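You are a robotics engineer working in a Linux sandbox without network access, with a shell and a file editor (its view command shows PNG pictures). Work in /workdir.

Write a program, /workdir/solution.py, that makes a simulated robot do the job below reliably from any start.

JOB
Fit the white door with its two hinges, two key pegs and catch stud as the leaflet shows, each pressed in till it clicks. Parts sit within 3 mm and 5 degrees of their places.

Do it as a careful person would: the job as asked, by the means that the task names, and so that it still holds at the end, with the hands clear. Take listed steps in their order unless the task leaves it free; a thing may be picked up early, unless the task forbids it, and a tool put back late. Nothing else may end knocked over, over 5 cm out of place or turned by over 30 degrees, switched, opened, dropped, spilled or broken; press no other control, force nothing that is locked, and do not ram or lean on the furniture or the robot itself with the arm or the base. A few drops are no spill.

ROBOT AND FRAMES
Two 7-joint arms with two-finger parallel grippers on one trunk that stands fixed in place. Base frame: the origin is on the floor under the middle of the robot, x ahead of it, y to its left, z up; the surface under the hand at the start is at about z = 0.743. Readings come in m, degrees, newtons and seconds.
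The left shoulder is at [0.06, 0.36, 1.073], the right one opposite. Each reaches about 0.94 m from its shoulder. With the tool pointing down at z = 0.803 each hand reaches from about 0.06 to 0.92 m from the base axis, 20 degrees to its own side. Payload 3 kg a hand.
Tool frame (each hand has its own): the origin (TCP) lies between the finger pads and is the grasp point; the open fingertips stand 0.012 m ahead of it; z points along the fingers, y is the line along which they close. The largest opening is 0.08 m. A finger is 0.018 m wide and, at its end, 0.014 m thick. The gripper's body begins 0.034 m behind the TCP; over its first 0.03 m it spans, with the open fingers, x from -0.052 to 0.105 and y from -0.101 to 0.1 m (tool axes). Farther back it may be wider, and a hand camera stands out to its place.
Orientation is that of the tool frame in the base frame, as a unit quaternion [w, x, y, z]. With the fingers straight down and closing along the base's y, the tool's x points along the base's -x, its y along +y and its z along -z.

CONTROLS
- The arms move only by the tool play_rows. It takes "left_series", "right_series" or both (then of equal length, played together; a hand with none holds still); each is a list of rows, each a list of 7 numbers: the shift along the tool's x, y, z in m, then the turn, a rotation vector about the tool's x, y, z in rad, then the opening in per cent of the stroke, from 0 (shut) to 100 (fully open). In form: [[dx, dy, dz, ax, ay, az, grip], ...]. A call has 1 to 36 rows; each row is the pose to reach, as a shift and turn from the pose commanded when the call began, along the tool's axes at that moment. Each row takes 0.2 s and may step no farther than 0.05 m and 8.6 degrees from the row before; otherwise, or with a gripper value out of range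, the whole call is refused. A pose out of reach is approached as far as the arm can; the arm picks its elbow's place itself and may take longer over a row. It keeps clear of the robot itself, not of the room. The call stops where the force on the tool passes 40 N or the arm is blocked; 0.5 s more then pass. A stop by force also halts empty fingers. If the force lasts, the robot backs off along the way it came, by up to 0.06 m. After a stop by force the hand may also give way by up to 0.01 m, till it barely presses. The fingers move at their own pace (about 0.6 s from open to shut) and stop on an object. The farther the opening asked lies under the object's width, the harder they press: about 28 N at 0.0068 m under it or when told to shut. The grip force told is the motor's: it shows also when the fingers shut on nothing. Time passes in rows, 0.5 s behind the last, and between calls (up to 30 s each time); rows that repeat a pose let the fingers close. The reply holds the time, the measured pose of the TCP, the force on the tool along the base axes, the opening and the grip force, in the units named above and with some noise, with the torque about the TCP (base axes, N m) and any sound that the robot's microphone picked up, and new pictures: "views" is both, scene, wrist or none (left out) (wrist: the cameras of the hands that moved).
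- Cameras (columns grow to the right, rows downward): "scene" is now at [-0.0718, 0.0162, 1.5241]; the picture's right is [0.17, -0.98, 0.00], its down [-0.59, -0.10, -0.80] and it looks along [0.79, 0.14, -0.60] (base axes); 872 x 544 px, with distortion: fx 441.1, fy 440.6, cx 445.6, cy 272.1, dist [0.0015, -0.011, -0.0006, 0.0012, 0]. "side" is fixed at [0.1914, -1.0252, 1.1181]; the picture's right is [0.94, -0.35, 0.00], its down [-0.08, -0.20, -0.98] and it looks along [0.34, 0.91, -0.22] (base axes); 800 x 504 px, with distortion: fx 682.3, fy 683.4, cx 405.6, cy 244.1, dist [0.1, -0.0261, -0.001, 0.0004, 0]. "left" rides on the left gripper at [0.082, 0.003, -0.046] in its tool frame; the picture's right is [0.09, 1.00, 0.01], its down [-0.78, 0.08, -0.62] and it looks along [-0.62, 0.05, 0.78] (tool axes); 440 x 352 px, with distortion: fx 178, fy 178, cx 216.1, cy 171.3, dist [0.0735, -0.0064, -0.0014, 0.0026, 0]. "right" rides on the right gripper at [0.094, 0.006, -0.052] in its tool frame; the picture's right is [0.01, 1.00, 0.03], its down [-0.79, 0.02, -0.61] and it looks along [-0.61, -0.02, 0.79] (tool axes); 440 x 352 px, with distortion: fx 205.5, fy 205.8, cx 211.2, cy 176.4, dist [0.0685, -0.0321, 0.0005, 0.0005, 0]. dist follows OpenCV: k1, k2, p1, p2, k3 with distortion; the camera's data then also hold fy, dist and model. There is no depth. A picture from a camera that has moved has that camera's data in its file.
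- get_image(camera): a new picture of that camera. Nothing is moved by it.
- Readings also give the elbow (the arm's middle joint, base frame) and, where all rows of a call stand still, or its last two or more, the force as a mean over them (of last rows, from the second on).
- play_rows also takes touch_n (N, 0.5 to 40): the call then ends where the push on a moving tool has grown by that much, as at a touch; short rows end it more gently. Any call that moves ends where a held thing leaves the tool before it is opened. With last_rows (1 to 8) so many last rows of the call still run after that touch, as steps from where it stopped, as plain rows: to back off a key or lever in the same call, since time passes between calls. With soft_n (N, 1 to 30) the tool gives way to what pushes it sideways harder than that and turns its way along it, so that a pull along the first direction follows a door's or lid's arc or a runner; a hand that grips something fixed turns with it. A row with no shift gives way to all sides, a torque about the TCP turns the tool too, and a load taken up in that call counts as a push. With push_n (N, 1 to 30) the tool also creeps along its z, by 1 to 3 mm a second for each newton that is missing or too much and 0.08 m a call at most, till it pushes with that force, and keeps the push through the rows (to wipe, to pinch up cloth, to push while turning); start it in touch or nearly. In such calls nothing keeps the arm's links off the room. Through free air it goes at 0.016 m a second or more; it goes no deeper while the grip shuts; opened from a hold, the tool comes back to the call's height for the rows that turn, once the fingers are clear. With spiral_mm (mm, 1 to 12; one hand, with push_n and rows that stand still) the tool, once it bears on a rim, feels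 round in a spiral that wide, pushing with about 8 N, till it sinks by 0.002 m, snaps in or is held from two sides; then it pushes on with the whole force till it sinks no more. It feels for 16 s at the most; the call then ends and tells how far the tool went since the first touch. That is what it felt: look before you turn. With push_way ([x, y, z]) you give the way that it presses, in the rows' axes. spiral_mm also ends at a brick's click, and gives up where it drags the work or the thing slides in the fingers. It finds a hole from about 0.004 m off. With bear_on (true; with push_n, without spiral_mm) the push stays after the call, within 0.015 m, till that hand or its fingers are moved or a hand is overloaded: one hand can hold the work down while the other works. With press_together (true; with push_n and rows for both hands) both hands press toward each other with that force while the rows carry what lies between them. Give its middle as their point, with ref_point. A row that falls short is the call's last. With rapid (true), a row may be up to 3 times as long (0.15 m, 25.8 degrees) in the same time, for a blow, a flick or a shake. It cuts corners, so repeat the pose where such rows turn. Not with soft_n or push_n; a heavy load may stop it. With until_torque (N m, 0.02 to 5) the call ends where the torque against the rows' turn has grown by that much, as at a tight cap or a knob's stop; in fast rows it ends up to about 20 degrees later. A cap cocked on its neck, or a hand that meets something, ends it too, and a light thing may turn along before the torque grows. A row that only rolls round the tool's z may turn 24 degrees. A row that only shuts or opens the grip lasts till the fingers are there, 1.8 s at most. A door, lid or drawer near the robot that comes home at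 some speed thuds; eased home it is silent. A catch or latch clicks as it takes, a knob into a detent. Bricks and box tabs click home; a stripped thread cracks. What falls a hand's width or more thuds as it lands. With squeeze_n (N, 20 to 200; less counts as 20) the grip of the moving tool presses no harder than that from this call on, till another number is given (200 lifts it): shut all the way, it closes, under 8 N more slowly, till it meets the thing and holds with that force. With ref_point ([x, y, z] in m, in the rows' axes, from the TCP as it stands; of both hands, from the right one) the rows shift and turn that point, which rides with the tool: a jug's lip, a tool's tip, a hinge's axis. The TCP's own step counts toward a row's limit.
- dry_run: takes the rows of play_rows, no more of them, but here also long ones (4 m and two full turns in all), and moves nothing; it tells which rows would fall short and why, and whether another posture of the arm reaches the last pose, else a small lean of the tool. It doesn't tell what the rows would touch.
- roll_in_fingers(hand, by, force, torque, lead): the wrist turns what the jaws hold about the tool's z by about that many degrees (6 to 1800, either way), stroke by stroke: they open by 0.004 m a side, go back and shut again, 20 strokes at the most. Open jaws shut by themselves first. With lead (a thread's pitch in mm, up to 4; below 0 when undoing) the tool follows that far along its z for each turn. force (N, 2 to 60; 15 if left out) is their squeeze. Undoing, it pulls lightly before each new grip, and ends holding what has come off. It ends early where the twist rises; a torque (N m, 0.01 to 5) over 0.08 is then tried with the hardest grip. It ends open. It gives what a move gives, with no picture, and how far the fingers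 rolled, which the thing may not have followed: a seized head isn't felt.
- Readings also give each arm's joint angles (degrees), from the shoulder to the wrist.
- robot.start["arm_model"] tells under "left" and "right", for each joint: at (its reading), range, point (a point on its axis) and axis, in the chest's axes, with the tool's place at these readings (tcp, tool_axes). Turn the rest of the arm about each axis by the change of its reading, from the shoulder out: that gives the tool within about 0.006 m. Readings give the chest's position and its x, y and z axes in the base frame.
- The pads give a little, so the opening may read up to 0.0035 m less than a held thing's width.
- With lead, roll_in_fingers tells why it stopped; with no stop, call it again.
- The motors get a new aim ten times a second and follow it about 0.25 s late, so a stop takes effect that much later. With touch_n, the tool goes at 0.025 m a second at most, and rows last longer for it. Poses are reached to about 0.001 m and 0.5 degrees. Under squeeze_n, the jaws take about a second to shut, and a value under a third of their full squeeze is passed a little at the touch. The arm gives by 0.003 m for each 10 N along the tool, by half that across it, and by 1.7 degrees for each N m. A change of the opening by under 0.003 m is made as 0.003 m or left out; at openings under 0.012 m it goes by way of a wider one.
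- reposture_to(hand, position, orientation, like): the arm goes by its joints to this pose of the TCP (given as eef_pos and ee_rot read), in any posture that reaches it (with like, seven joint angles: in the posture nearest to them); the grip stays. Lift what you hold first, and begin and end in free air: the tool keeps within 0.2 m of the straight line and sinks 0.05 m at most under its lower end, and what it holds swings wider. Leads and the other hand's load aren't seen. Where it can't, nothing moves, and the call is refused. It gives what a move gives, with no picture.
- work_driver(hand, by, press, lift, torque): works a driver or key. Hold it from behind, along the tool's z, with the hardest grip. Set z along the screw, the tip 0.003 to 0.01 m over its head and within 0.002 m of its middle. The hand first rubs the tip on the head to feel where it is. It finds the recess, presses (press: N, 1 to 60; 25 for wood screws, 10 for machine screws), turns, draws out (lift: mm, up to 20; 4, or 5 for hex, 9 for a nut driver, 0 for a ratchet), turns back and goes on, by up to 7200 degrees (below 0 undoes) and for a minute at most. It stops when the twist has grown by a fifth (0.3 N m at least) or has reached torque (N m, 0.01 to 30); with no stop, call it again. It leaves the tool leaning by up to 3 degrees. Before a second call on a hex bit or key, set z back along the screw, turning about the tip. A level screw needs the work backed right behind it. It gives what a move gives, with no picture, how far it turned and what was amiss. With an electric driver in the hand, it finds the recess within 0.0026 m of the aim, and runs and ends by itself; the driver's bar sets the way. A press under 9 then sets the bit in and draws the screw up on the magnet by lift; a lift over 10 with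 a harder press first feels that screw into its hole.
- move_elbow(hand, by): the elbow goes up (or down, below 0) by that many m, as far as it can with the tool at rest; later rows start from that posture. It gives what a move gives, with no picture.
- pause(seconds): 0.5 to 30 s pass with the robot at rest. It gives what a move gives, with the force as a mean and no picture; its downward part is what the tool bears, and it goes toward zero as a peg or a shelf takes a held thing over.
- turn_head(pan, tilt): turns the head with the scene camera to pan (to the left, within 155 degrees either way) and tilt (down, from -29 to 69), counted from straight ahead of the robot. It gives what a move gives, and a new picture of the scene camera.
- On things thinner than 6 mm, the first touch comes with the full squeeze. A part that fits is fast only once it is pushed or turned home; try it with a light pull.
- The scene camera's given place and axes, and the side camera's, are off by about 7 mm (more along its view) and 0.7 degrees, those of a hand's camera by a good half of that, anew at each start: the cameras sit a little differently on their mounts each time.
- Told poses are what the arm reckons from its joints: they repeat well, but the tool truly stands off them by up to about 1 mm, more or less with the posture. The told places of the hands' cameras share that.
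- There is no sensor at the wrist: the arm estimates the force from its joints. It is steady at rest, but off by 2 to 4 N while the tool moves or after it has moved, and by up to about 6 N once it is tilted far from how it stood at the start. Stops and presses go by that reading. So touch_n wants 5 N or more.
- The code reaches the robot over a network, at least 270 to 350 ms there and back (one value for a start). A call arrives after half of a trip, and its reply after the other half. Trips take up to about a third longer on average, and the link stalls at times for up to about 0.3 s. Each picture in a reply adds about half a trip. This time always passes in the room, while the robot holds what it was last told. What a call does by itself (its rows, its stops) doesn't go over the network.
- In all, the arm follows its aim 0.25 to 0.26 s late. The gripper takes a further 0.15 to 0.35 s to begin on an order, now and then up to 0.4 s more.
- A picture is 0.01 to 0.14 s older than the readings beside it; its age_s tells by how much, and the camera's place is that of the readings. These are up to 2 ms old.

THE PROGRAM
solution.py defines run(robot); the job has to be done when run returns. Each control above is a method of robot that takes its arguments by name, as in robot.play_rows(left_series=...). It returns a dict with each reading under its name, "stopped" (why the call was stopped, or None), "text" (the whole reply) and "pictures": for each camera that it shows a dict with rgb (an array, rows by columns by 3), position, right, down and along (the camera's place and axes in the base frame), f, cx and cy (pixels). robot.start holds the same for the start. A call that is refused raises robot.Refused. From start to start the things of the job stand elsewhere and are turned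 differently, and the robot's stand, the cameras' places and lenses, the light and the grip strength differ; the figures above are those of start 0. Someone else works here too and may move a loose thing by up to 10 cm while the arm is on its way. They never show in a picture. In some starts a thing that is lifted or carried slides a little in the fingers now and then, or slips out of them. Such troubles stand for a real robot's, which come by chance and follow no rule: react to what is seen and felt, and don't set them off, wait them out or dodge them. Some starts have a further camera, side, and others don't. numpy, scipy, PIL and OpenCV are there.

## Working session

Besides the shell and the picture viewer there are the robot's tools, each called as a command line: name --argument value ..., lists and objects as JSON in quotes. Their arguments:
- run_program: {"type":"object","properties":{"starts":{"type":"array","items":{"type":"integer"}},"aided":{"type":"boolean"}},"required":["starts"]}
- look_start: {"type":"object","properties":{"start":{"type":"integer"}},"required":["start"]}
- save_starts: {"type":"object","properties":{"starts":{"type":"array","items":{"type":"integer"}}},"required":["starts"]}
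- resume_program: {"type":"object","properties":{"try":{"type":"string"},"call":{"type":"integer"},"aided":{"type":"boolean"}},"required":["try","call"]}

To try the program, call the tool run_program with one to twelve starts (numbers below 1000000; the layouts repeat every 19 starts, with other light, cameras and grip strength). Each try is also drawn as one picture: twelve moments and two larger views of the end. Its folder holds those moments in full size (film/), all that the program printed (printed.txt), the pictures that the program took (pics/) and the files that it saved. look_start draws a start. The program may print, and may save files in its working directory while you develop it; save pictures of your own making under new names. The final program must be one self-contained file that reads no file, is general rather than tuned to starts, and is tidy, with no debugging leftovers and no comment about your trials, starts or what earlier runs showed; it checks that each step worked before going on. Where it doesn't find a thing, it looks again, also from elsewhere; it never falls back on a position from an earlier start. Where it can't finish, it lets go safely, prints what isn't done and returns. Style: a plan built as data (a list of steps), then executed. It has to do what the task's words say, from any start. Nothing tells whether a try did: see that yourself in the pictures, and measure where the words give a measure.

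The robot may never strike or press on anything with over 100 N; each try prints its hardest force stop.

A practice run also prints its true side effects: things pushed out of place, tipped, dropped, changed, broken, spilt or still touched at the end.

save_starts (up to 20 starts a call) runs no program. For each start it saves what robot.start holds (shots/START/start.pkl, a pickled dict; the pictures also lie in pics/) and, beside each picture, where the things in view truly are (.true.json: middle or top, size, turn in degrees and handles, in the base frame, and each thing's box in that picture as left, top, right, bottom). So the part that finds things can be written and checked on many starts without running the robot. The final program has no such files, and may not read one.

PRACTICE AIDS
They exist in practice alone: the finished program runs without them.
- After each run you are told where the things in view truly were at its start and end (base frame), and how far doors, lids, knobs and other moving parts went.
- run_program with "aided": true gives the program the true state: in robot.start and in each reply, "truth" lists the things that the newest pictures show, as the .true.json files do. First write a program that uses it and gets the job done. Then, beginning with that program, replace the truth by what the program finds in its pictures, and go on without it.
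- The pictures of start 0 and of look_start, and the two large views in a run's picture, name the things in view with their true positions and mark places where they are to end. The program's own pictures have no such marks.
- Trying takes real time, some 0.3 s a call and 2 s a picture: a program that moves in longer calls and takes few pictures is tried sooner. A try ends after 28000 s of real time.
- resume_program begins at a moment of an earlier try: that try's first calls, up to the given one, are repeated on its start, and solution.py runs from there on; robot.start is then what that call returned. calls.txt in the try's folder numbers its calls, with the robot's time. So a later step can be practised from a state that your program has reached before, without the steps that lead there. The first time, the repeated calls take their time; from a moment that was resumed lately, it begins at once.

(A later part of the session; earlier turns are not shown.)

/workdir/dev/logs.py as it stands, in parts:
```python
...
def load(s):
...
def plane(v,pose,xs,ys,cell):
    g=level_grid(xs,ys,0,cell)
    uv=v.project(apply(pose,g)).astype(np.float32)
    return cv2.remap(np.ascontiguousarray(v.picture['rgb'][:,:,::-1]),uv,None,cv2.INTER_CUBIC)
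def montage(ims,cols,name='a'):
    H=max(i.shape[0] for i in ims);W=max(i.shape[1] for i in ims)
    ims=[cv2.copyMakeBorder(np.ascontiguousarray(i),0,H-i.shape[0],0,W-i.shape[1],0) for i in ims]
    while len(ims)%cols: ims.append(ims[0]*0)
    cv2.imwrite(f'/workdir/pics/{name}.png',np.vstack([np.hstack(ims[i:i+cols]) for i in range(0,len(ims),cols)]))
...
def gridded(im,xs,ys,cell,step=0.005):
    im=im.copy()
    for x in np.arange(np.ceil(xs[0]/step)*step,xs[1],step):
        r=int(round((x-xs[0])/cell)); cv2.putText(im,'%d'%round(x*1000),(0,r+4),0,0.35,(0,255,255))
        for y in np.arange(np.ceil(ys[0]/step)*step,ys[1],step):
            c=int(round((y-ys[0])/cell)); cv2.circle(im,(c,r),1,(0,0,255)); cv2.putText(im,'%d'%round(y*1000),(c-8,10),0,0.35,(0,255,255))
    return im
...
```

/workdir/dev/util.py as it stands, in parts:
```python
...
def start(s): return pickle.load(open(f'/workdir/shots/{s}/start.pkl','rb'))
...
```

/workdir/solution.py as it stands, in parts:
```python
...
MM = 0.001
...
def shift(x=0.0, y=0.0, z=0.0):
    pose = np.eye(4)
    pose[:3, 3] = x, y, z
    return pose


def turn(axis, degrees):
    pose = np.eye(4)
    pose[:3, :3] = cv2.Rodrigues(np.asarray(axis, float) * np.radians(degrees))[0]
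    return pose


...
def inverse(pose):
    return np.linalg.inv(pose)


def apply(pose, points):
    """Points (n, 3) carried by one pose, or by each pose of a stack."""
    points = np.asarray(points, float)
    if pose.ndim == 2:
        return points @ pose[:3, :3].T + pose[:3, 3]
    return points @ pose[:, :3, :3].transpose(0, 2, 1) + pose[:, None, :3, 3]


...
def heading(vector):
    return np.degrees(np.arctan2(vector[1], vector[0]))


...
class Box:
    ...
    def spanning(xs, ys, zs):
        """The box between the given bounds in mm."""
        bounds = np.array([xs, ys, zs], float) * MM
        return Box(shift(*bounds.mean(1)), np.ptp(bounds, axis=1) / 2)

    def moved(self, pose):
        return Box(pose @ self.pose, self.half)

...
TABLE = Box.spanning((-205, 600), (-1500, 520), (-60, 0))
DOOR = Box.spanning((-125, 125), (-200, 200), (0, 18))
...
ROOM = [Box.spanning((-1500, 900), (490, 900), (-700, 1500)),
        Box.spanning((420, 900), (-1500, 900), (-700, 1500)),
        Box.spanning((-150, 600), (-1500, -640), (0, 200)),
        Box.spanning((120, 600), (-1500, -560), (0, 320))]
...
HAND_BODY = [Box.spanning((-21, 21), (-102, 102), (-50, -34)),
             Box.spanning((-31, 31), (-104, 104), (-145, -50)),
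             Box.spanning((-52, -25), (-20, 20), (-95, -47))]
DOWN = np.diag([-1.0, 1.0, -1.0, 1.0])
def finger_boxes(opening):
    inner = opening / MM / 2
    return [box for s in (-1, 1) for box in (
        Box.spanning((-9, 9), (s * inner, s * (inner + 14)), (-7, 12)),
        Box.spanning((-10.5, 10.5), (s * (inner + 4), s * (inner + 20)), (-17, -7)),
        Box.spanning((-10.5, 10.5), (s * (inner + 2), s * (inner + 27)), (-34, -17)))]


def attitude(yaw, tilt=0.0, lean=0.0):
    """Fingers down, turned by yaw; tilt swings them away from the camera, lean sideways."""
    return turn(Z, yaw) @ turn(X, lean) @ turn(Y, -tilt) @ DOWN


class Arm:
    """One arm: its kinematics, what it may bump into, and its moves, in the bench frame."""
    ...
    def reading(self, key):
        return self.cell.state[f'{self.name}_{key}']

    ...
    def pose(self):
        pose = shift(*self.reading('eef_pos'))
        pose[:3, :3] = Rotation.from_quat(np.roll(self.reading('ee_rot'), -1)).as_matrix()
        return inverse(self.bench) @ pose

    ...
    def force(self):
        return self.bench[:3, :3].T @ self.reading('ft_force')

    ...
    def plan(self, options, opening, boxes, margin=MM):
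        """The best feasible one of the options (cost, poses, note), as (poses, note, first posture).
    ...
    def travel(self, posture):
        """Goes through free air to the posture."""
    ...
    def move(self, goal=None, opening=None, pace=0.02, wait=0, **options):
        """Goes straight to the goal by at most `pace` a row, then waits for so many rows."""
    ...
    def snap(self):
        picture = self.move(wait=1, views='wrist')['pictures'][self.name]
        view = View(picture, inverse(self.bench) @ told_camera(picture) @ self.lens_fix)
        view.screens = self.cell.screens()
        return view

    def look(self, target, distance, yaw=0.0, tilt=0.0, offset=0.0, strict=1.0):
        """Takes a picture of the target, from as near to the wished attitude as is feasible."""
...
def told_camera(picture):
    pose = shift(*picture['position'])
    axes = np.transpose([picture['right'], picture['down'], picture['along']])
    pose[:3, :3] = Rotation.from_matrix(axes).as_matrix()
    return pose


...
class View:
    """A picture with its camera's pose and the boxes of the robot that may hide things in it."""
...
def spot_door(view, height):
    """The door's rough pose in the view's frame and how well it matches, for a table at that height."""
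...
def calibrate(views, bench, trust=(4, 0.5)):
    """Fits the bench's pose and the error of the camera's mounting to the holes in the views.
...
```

View /workdir/pics/c.png

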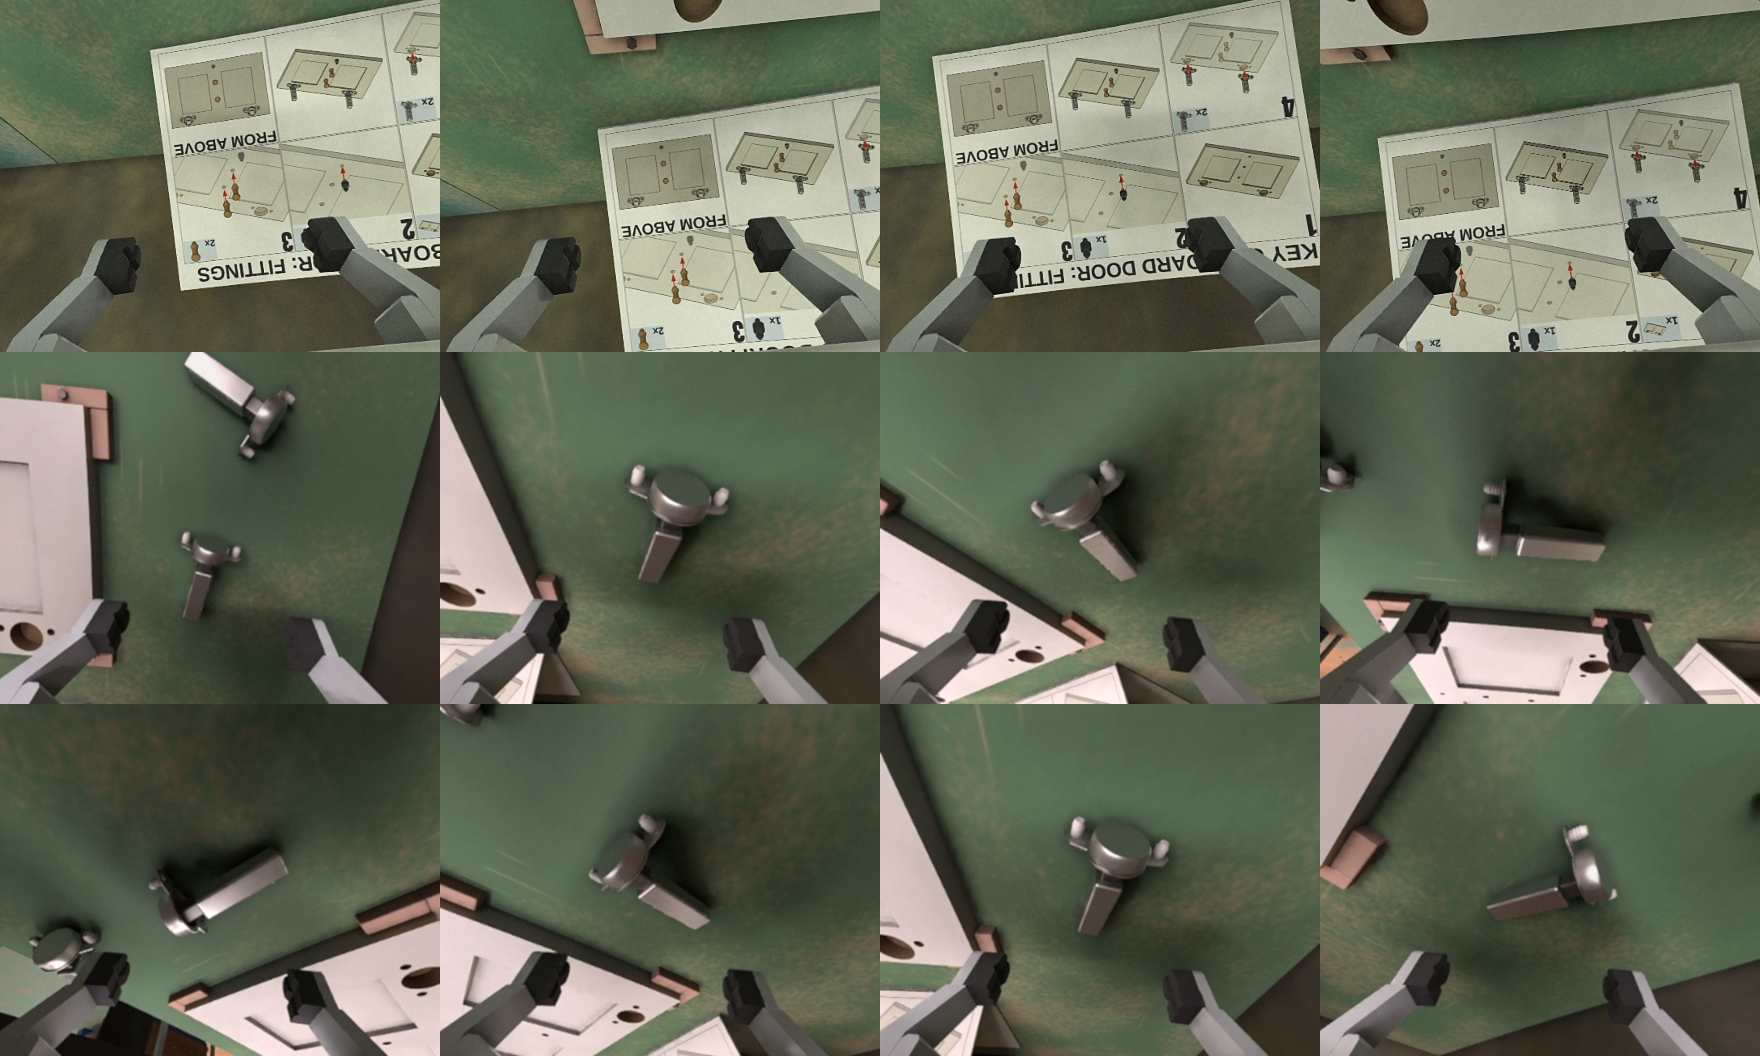

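```bash
cd /workdir && cat > dev/ex4.py <<'EOF'

import pickle,time
class Cell:
    def __init__(self, robot):
        self.robot, self.state = robot, robot.start
        self.arms = {name: Arm(self, name) for name in ('left', 'right')}
    def call(self, name, **k):
        self.state=getattr(self.robot,name)(**k)
        return self.state
    def obstacles(self):
        return [TABLE,DOOR,*ROOM,Box.spanning((0,200),(-350,350),(0,300)).moved(shift(0.13)@turn(Y,25))]
    def screens(self):
        return [b.moved(a.pose) for a in self.arms.values() for b in finger_boxes(a.reading('width'))+HAND_BODY]
def goto(a,pose,margin=0.005):
    f=a.plan([(0,[pose],None)],a.reading('width'),a.cell.obstacles(),margin)
    a.travel(f[2]); a.move(pose)
def run(robot):
    c=Cell(robot); L,R=c.arms['left'],c.arms['right']
    log={'truth':robot.start.get('truth')}
    for a in (L,R):
        a.move(shift(0.36,0.3 if a is L else -0.4,1.1)@DOWN,pace=0.04)
    pic=c.call('turn_head',pan=robot.start['head pan, tilt'][0],tilt=42)['pictures']['scene']
    v=View(pic,told_camera(pic))
    sc,bench=spot_door(v,0.743); bench=calibrate([v],bench,(7,0.7))[0]
    for a in(L,R): a.bench=bench
    for a in(L,R):
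        home=a.joints
        s=a.side
        vs=[a.look(t,d,yaw,tilt,10) for t,d,yaw,tilt in [([0,0,.018],0.3,0,-10),([-0.03,0,.018],0.17,0,-10),([0.03,0.05*s,.018],0.22,-70*s,0),([-0.03,0,.018],0.17,-150*s,0),([-0.02,0,.018],0.18,60*s,0),([0.06,0.07*s,.018],0.2,0,10)]]
        b,fix,n,e=calibrate(vs,a.bench); print(a.name,b[:3,3].round(4),heading(b[:3,0]).round(2),n,e.round(2))
        a.bench,a.lens_fix=b,fix
        if a is L: R.bench=b
        for x,y in((-0.1,0.08*s),(0,0)):
            a.move(opening=0.0)
            goto(a,shift(x,y,0.045)@attitude(0))
            print('before',a.force.round(1),a.reading('width'))
            r=a.move(shift(x,y,0.022)@attitude(0),pace=0.001,touch_n=6)
            print(r['text']); print('touch',(a.pose[:3,3]/MM).round(2),a.force.round(1))
            r=c.call('pause',seconds=0.5); print('pause',(a.pose[:3,3]/MM).round(2),a.force.round(1))
            for n in(8,20):
                r=a.move(wait=10,push_n=n); print('push',n,(a.pose[:3,3]/MM).round(2),a.force.round(1),r['stopped'])
            a.move(shift(x,y,0.06)@attitude(0))
        a.move(opening=0.08)
        a.travel(home)
    print(r['text'])
    out=[]
    for yaw in (0,-90,-180,90):
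        try:
            goto(R,shift(-0.15,-0.05,0.13)@attitude(yaw))
            tgt=apply(R.pose,[0.06 if yaw==0 else 0.0,0,-0.05])
            v=L.look(tgt,0.2,90,-110+0,0) if False else None
        except Exception as e: print('x',yaw,e); continue
        # camera axis level, looking along -y
        opts=[]
        for d in (0.2,0.24,0.28):
          for sw in (0,10,20,30):
            for roll in (0,180):
              for pit in (0,10,20):
                cam=shift(*tgt)@turn(Z,sw)@turn(X,90+pit)@turn(Z,roll)@shift(z=-d)
                opts.append((d*20+sw/10+pit/5,[cam@inverse(L.lens)],(d,sw,roll,pit)))
        f=L.plan(opts,0.08,c.obstacles(),0.02)
        print(yaw,f and f[1])
        if f:
            home=L.joints; L.travel(f[2]); v=L.snap(); out.append((v.picture,v.pose,R.pose,R.lens,R.told_lens)); L.travel(home)
    pickle.dump(out,open('log.pkl','wb'))
EOF
cat src/[a-e]_*.py dev/ex4.py > solution.py
```

```text
(no output)
```

run_program --starts '[0,3]' --aided true

```text
start 0: the program crashed; ended at 119 s after 54 calls; force stops 0; side effects: none; picture: runs/009_start0/film.png
truly, at the start (base frame, m): catch stud middle [0.71, -0.262, 0.751], turned 93.0 degrees; key peg middle [0.674, -0.165, 0.752], turned 175.0 degrees; key peg middle [0.656, -0.123, 0.752], turned 103.0 degrees; cup hinge middle [0.561, 0.511, 0.753], turned 144.0 degrees; cup hinge middle [0.752, 0.445, 0.753], turned 130.0 degrees; key cupboard door middle [0.729, 0.145, 0.752], turned -80.0 degrees
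truly, at the end (base frame, m): catch stud middle [0.71, -0.262, 0.751], turned 93.0 degrees; key peg middle [0.674, -0.165, 0.752], turned 175.0 degrees; key peg middle [0.656, -0.123, 0.752], turned 103.0 degrees; cup hinge middle [0.561, 0.511, 0.753], turned 144.0 degrees; cup hinge middle [0.752, 0.445, 0.753], turned 130.0 degrees; key cupboard door middle [0.729, 0.145, 0.752], turned -80.0 degrees; fittings leaflet middle [1.007, 0.109, 0.876], turned -85.0 degrees
_force: [0.1, -2.1, 0.1]
right_moment: [-0.06, -0.05, 0.09]
right_width: 0.08
right_gripper_force: 0.0
right_joint angles: [6.0, -48.4, -11.4, 155.3, -8.9, 72.7, 1.1]
right_elbow: [-0.1199, -0.3949, 1.3431]
left joints allow a turn about the tool's z of: [260.0, -110.0]
chest position: [-0.0001, 0.0001, 1.073]
chest axes: [[1.0, 0.0, 0.0], [0.0, 1.0, 0.0], [0.0, 0.0, 1.0]]
head pan, tilt: [9.9, 41.9]
stopped in row 20 (left hand): the force on the tool changed by as much as was asked; the commanded pose now lies on the row's line, as far along as the tool got
touch [ 0.58  0.14 30.62] [1.1 0.7 1.4]
pause [ 0.68  0.12 30.62] [1.1 0.7 1.2]
push 8 [7.600e-01 1.000e-02 3.052e+01] [-2.5  2.9  8.9] None
push 20 [7.600e-01 1.000e-02 3.052e+01] [-8.   6.  20.2] None
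right [0.7294 0.1447 0.7427] 9.59 45 0.17
before [-0.7 -0.9 -0.3] 0.0
clock: 109.8
left_eef_pos: [0.3605, 0.2998, 1.1]
left_ee_rot: [0.001, 0.003, 1.0, 0.0]
left_ft_force: [0.4, -0.1, 3.0]
left_moment: [-0.19, -0.19, -0.02]
left_width: 0.0796
left_gripper_force: 0.0
left_joint angles: [5.9, -46.6, 4.6, 154.9, 3.5, 71.6, 7.7]
left_elbow: [-0.1128, 0.371, 1.35]
right_eef_pos: [0.644, 0.0501, 0.7735]
right_ee_rot: [-0.002, -0.085, 0.996, 0.0]
right_ft_force: [-1.0, -0.6, 0.8]
right_moment: [-0.14, -0.01, 0.03]
right_width: 0.0
right_gripper_force: 21.2
right_joint angles: [35.2, 52.4, -0.1, 83.7, 0.3, 44.1, 25.0]
right_elbow: [0.3059, -0.1872, 1.2001]
right joints allow a turn about the tool's z of: [110.0, -260.0]
chest position: [-0.0001, -0.0, 1.0729]
chest axes: [[1.0, 0.0, 0.0], [0.0, 1.0, 0.0], [0.0, 0.0, 1.0]]
head pan, tilt: [9.9, 41.9]
stopped in row 19 (right hand): the force on the tool changed by as much as was asked; the commanded pose now lies on the row's line, as far along as the tool got
touch [-99.92 -79.04  30.79] [-1.1 -0.4  0.8]
pause [-99.82 -79.05  30.79] [-0.8 -0.3  0.3]
push 8 [-99.71 -78.97  30.69] [-4.2 -0.2  7.8] None
push 20 [-99.71 -78.97  30.69] [-11.   -3.6  21.1] None
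Traceback (most recent call last):
  File "solution.py", line 933, in run
    goto(a,shift(x,y,0.045)@attitude(0))
    ~~~~^^^^^^^^^^^^^^^^^^^^^^^^^^^^^^^^
  File "solution.py", line 914, in goto
    a.travel(f[2]); a.move(pose)
             ~^^^
TypeError: 'NoneType' object is not subscriptable

start 3: the program ran to its end; ended at 207 s after 83 calls; force stops 0; side effects: none; picture: runs/009_start3/film.png
truly, at the start (base frame, m): catch stud middle [0.807, -0.268, 0.744], turned -89.0 degrees; key peg middle [0.669, -0.297, 0.746], turned -107.0 degrees; key peg middle [0.577, -0.266, 0.746], turned 131.0 degrees; cup hinge middle [0.765, 0.354, 0.746], turned -36.0 degrees; cup hinge middle [0.883, 0.273, 0.746], turned -116.0 degrees; key cupboard door middle [0.723, 0.037, 0.745], turned -98.0 degrees
truly, at the end (base frame, m): catch stud middle [0.807, -0.268, 0.744], turned -89.0 degrees; key peg middle [0.669, -0.297, 0.746], turned -107.0 degrees; key peg middle [0.577, -0.266, 0.746], turned 131.0 degrees; cup hinge middle [0.765, 0.354, 0.746], turned -36.0 degrees; cup hinge middle [0.883, 0.273, 0.746], turned -116.0 degrees; key cupboard door middle [0.723, 0.037, 0.745], turned -98.0 degrees; fittings leaflet middle [1.014, -0.032, 0.869], turned -93.0 degrees
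.7, 42.1]
stopped in row 19 (right hand): the force on the tool changed by as much as was asked; the commanded pose now lies on the row's line, as far along as the tool got
touch [-99.39 -79.8   29.32] [-0.4  0.4  0.7]
pause [-99.26 -80.79  29.52] [ 0.3  0.9 -0.2]
push 8 [-99.28 -80.59  29.52] [-0.8 -1.3  9.3] None
push 20 [-99.18 -80.58  29.42] [-5.7 -5.3 21.4] None
before [-1.1 -0.3 -1. ] 0.0
clock: 132.2
left_eef_pos: [0.3604, 0.3, 1.1001]
left_ee_rot: [0.0, -0.001, 1.0, 0.0]
left_ft_force: [0.2, -1.1, -1.4]
left_moment: [0.15, 0.03, -0.06]
left_width: 0.0798
left_gripper_force: 0.1
left_joint angles: [8.9, -46.5, 2.0, 154.9, 1.6, 71.5, 10.0]
left_elbow: [-0.1111, 0.3841, 1.3502]
right_eef_pos: [0.7227, 0.0369, 0.7666]
right_ee_rot: [-0.001, 0.067, 0.998, -0.001]
right_ft_force: [-0.9, 0.4, -0.2]
right_moment: [0.05, -0.1, 0.08]
right_width: 0.0
right_gripper_force: 21.9
right_joint angles: [31.1, 66.2, -0.2, 58.6, 0.2, 55.3, 38.6]
right_elbow: [0.3362, -0.1939, 1.125]
right joints allow a turn about the tool's z of: [90.0, -260.0]
chest position: [-0.0, 0.0, 1.073]
chest axes: [[1.0, 0.0, 0.0], [0.0, 1.0, 0.0], [0.0, 0.0, 1.0]]
head pan, tilt: [3.7, 42.1]
stopped in row 21 (right hand): the force on the tool changed by as much as was asked; the commanded pose now lies on the row's line, as far along as the tool got
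touch [-0.12 -0.17 29.32] [-0.9  0.3 -0.2]
pause [-2.000e-02 -1.500e-01  2.932e+01] [-1.   0.3 -0.2]
push 8 [ 0.15  0.07 29.32] [-4.6 -2.9  7.3] None
push 20 [ 0.24  0.18 29.22] [-7.6 -4.6 19.7] None
clock: 139.6
left_eef_pos: [0.3596, 0.2997, 1.1001]
left_ee_rot: [0.0, -0.001, 1.0, 0.0]
left_ft_force: [0.3, -1.1, -1.4]
left_mean force: [0.29, -1.09, -1.42]
left_moment: [0.14, 0.04, -0.05]
left_width: 0.0798
left_gripper_force: 0.1
left_joint angles: [8.9, -46.5, 2.0, 154.9, 1.6, 71.5, 10.0]
left_elbow: [-0.1111, 0.3841, 1.3502]
right_eef_pos: [0.7231, 0.0372, 0.7665]
right_ee_rot: [0.001, 0.067, 0.998, 0.001]
right_ft_force: [-8.2, -3.5, 19.7]
right_mean force: [-8.16, -3.87, 18.72]
right_moment: [-0.02, 0.08, 0.1]
right_width: 0.0
right_gripper_force: 21.9
right_joint angles: [31.0, 66.4, -0.2, 58.3, 0.2, 55.2, 38.5]
right_elbow: [0.337, -0.1941, 1.124]
right joints allow a turn about the tool's z of: [90.0, -260.0]
chest position: [-0.0006, -0.0001, 1.0729]
chest axes: [[1.0, 0.0, 0.0006], [0.0, 1.0, 0.0001], [-0.0006, -0.0001, 1.0]]
head pan, tilt: [3.7, 42.1]
0 (0.28, 0, 0, 0)
-90 (0.28, 0, 0, 0)
-180 (0.28, 0, 0, 0)
90 (0.24, 0, 0, 0)
```

```bash
cd /workdir/dev && cat > t1.py <<'EOF'
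from logs import *
out=pickle.load(open('/workdir/runs/009_start3/log.pkl','rb'))
ims=[]
for k,(pic,pose,R,lens,told) in enumerate(out):
    v=View(pic,pose)
    print(apply(inverse(R),v.eye).round(3), lens[:3,3].round(4), lens[:3,2].round(3), told[:3,3].round(4))
    if k in (0,2):
        P=R@np.array([[0,1,0,0],[0,0,1,0],[1,0,0,0],[0,0,0,1.]])
        xs,ys=(-0.13,0.02),(-0.07,0.14)
    else:
        x0=0.095 if apply(inverse(R),v.eye)[0]>0 else -0.05
        P=R@np.array([[0,0,-1,x0],[0,1,0,0],[1,0,0,0],[0,0,0,1.]])
        xs,ys=(-0.13,0.02),(-0.105,0.105)
    im=plane(v,P,xs,ys,0.00025); im=(255*(im/255.)**0.6).astype(np.uint8)
    ims.append(gridded(im,xs,ys,0.00025,0.01))
montage(ims,2)
EOF
python t1.py
```

```text
[ 0.061  0.28  -0.05 ] [ 0.0921 -0.0002 -0.0527] [-0.515 -0.061  0.855] [ 0.091  -0.0038 -0.0473]
[ 0.28  -0.001 -0.05 ] [ 0.0921 -0.0002 -0.0527] [-0.515 -0.061  0.855] [ 0.091  -0.0038 -0.0473]
[-0.001 -0.28  -0.049] [ 0.0921 -0.0002 -0.0527] [-0.515 -0.061  0.855] [ 0.091  -0.0038 -0.0473]
[-0.24   0.001 -0.048] [ 0.0921 -0.0002 -0.0527] [-0.515 -0.061  0.855] [ 0.091  -0.0038 -0.0473]
```

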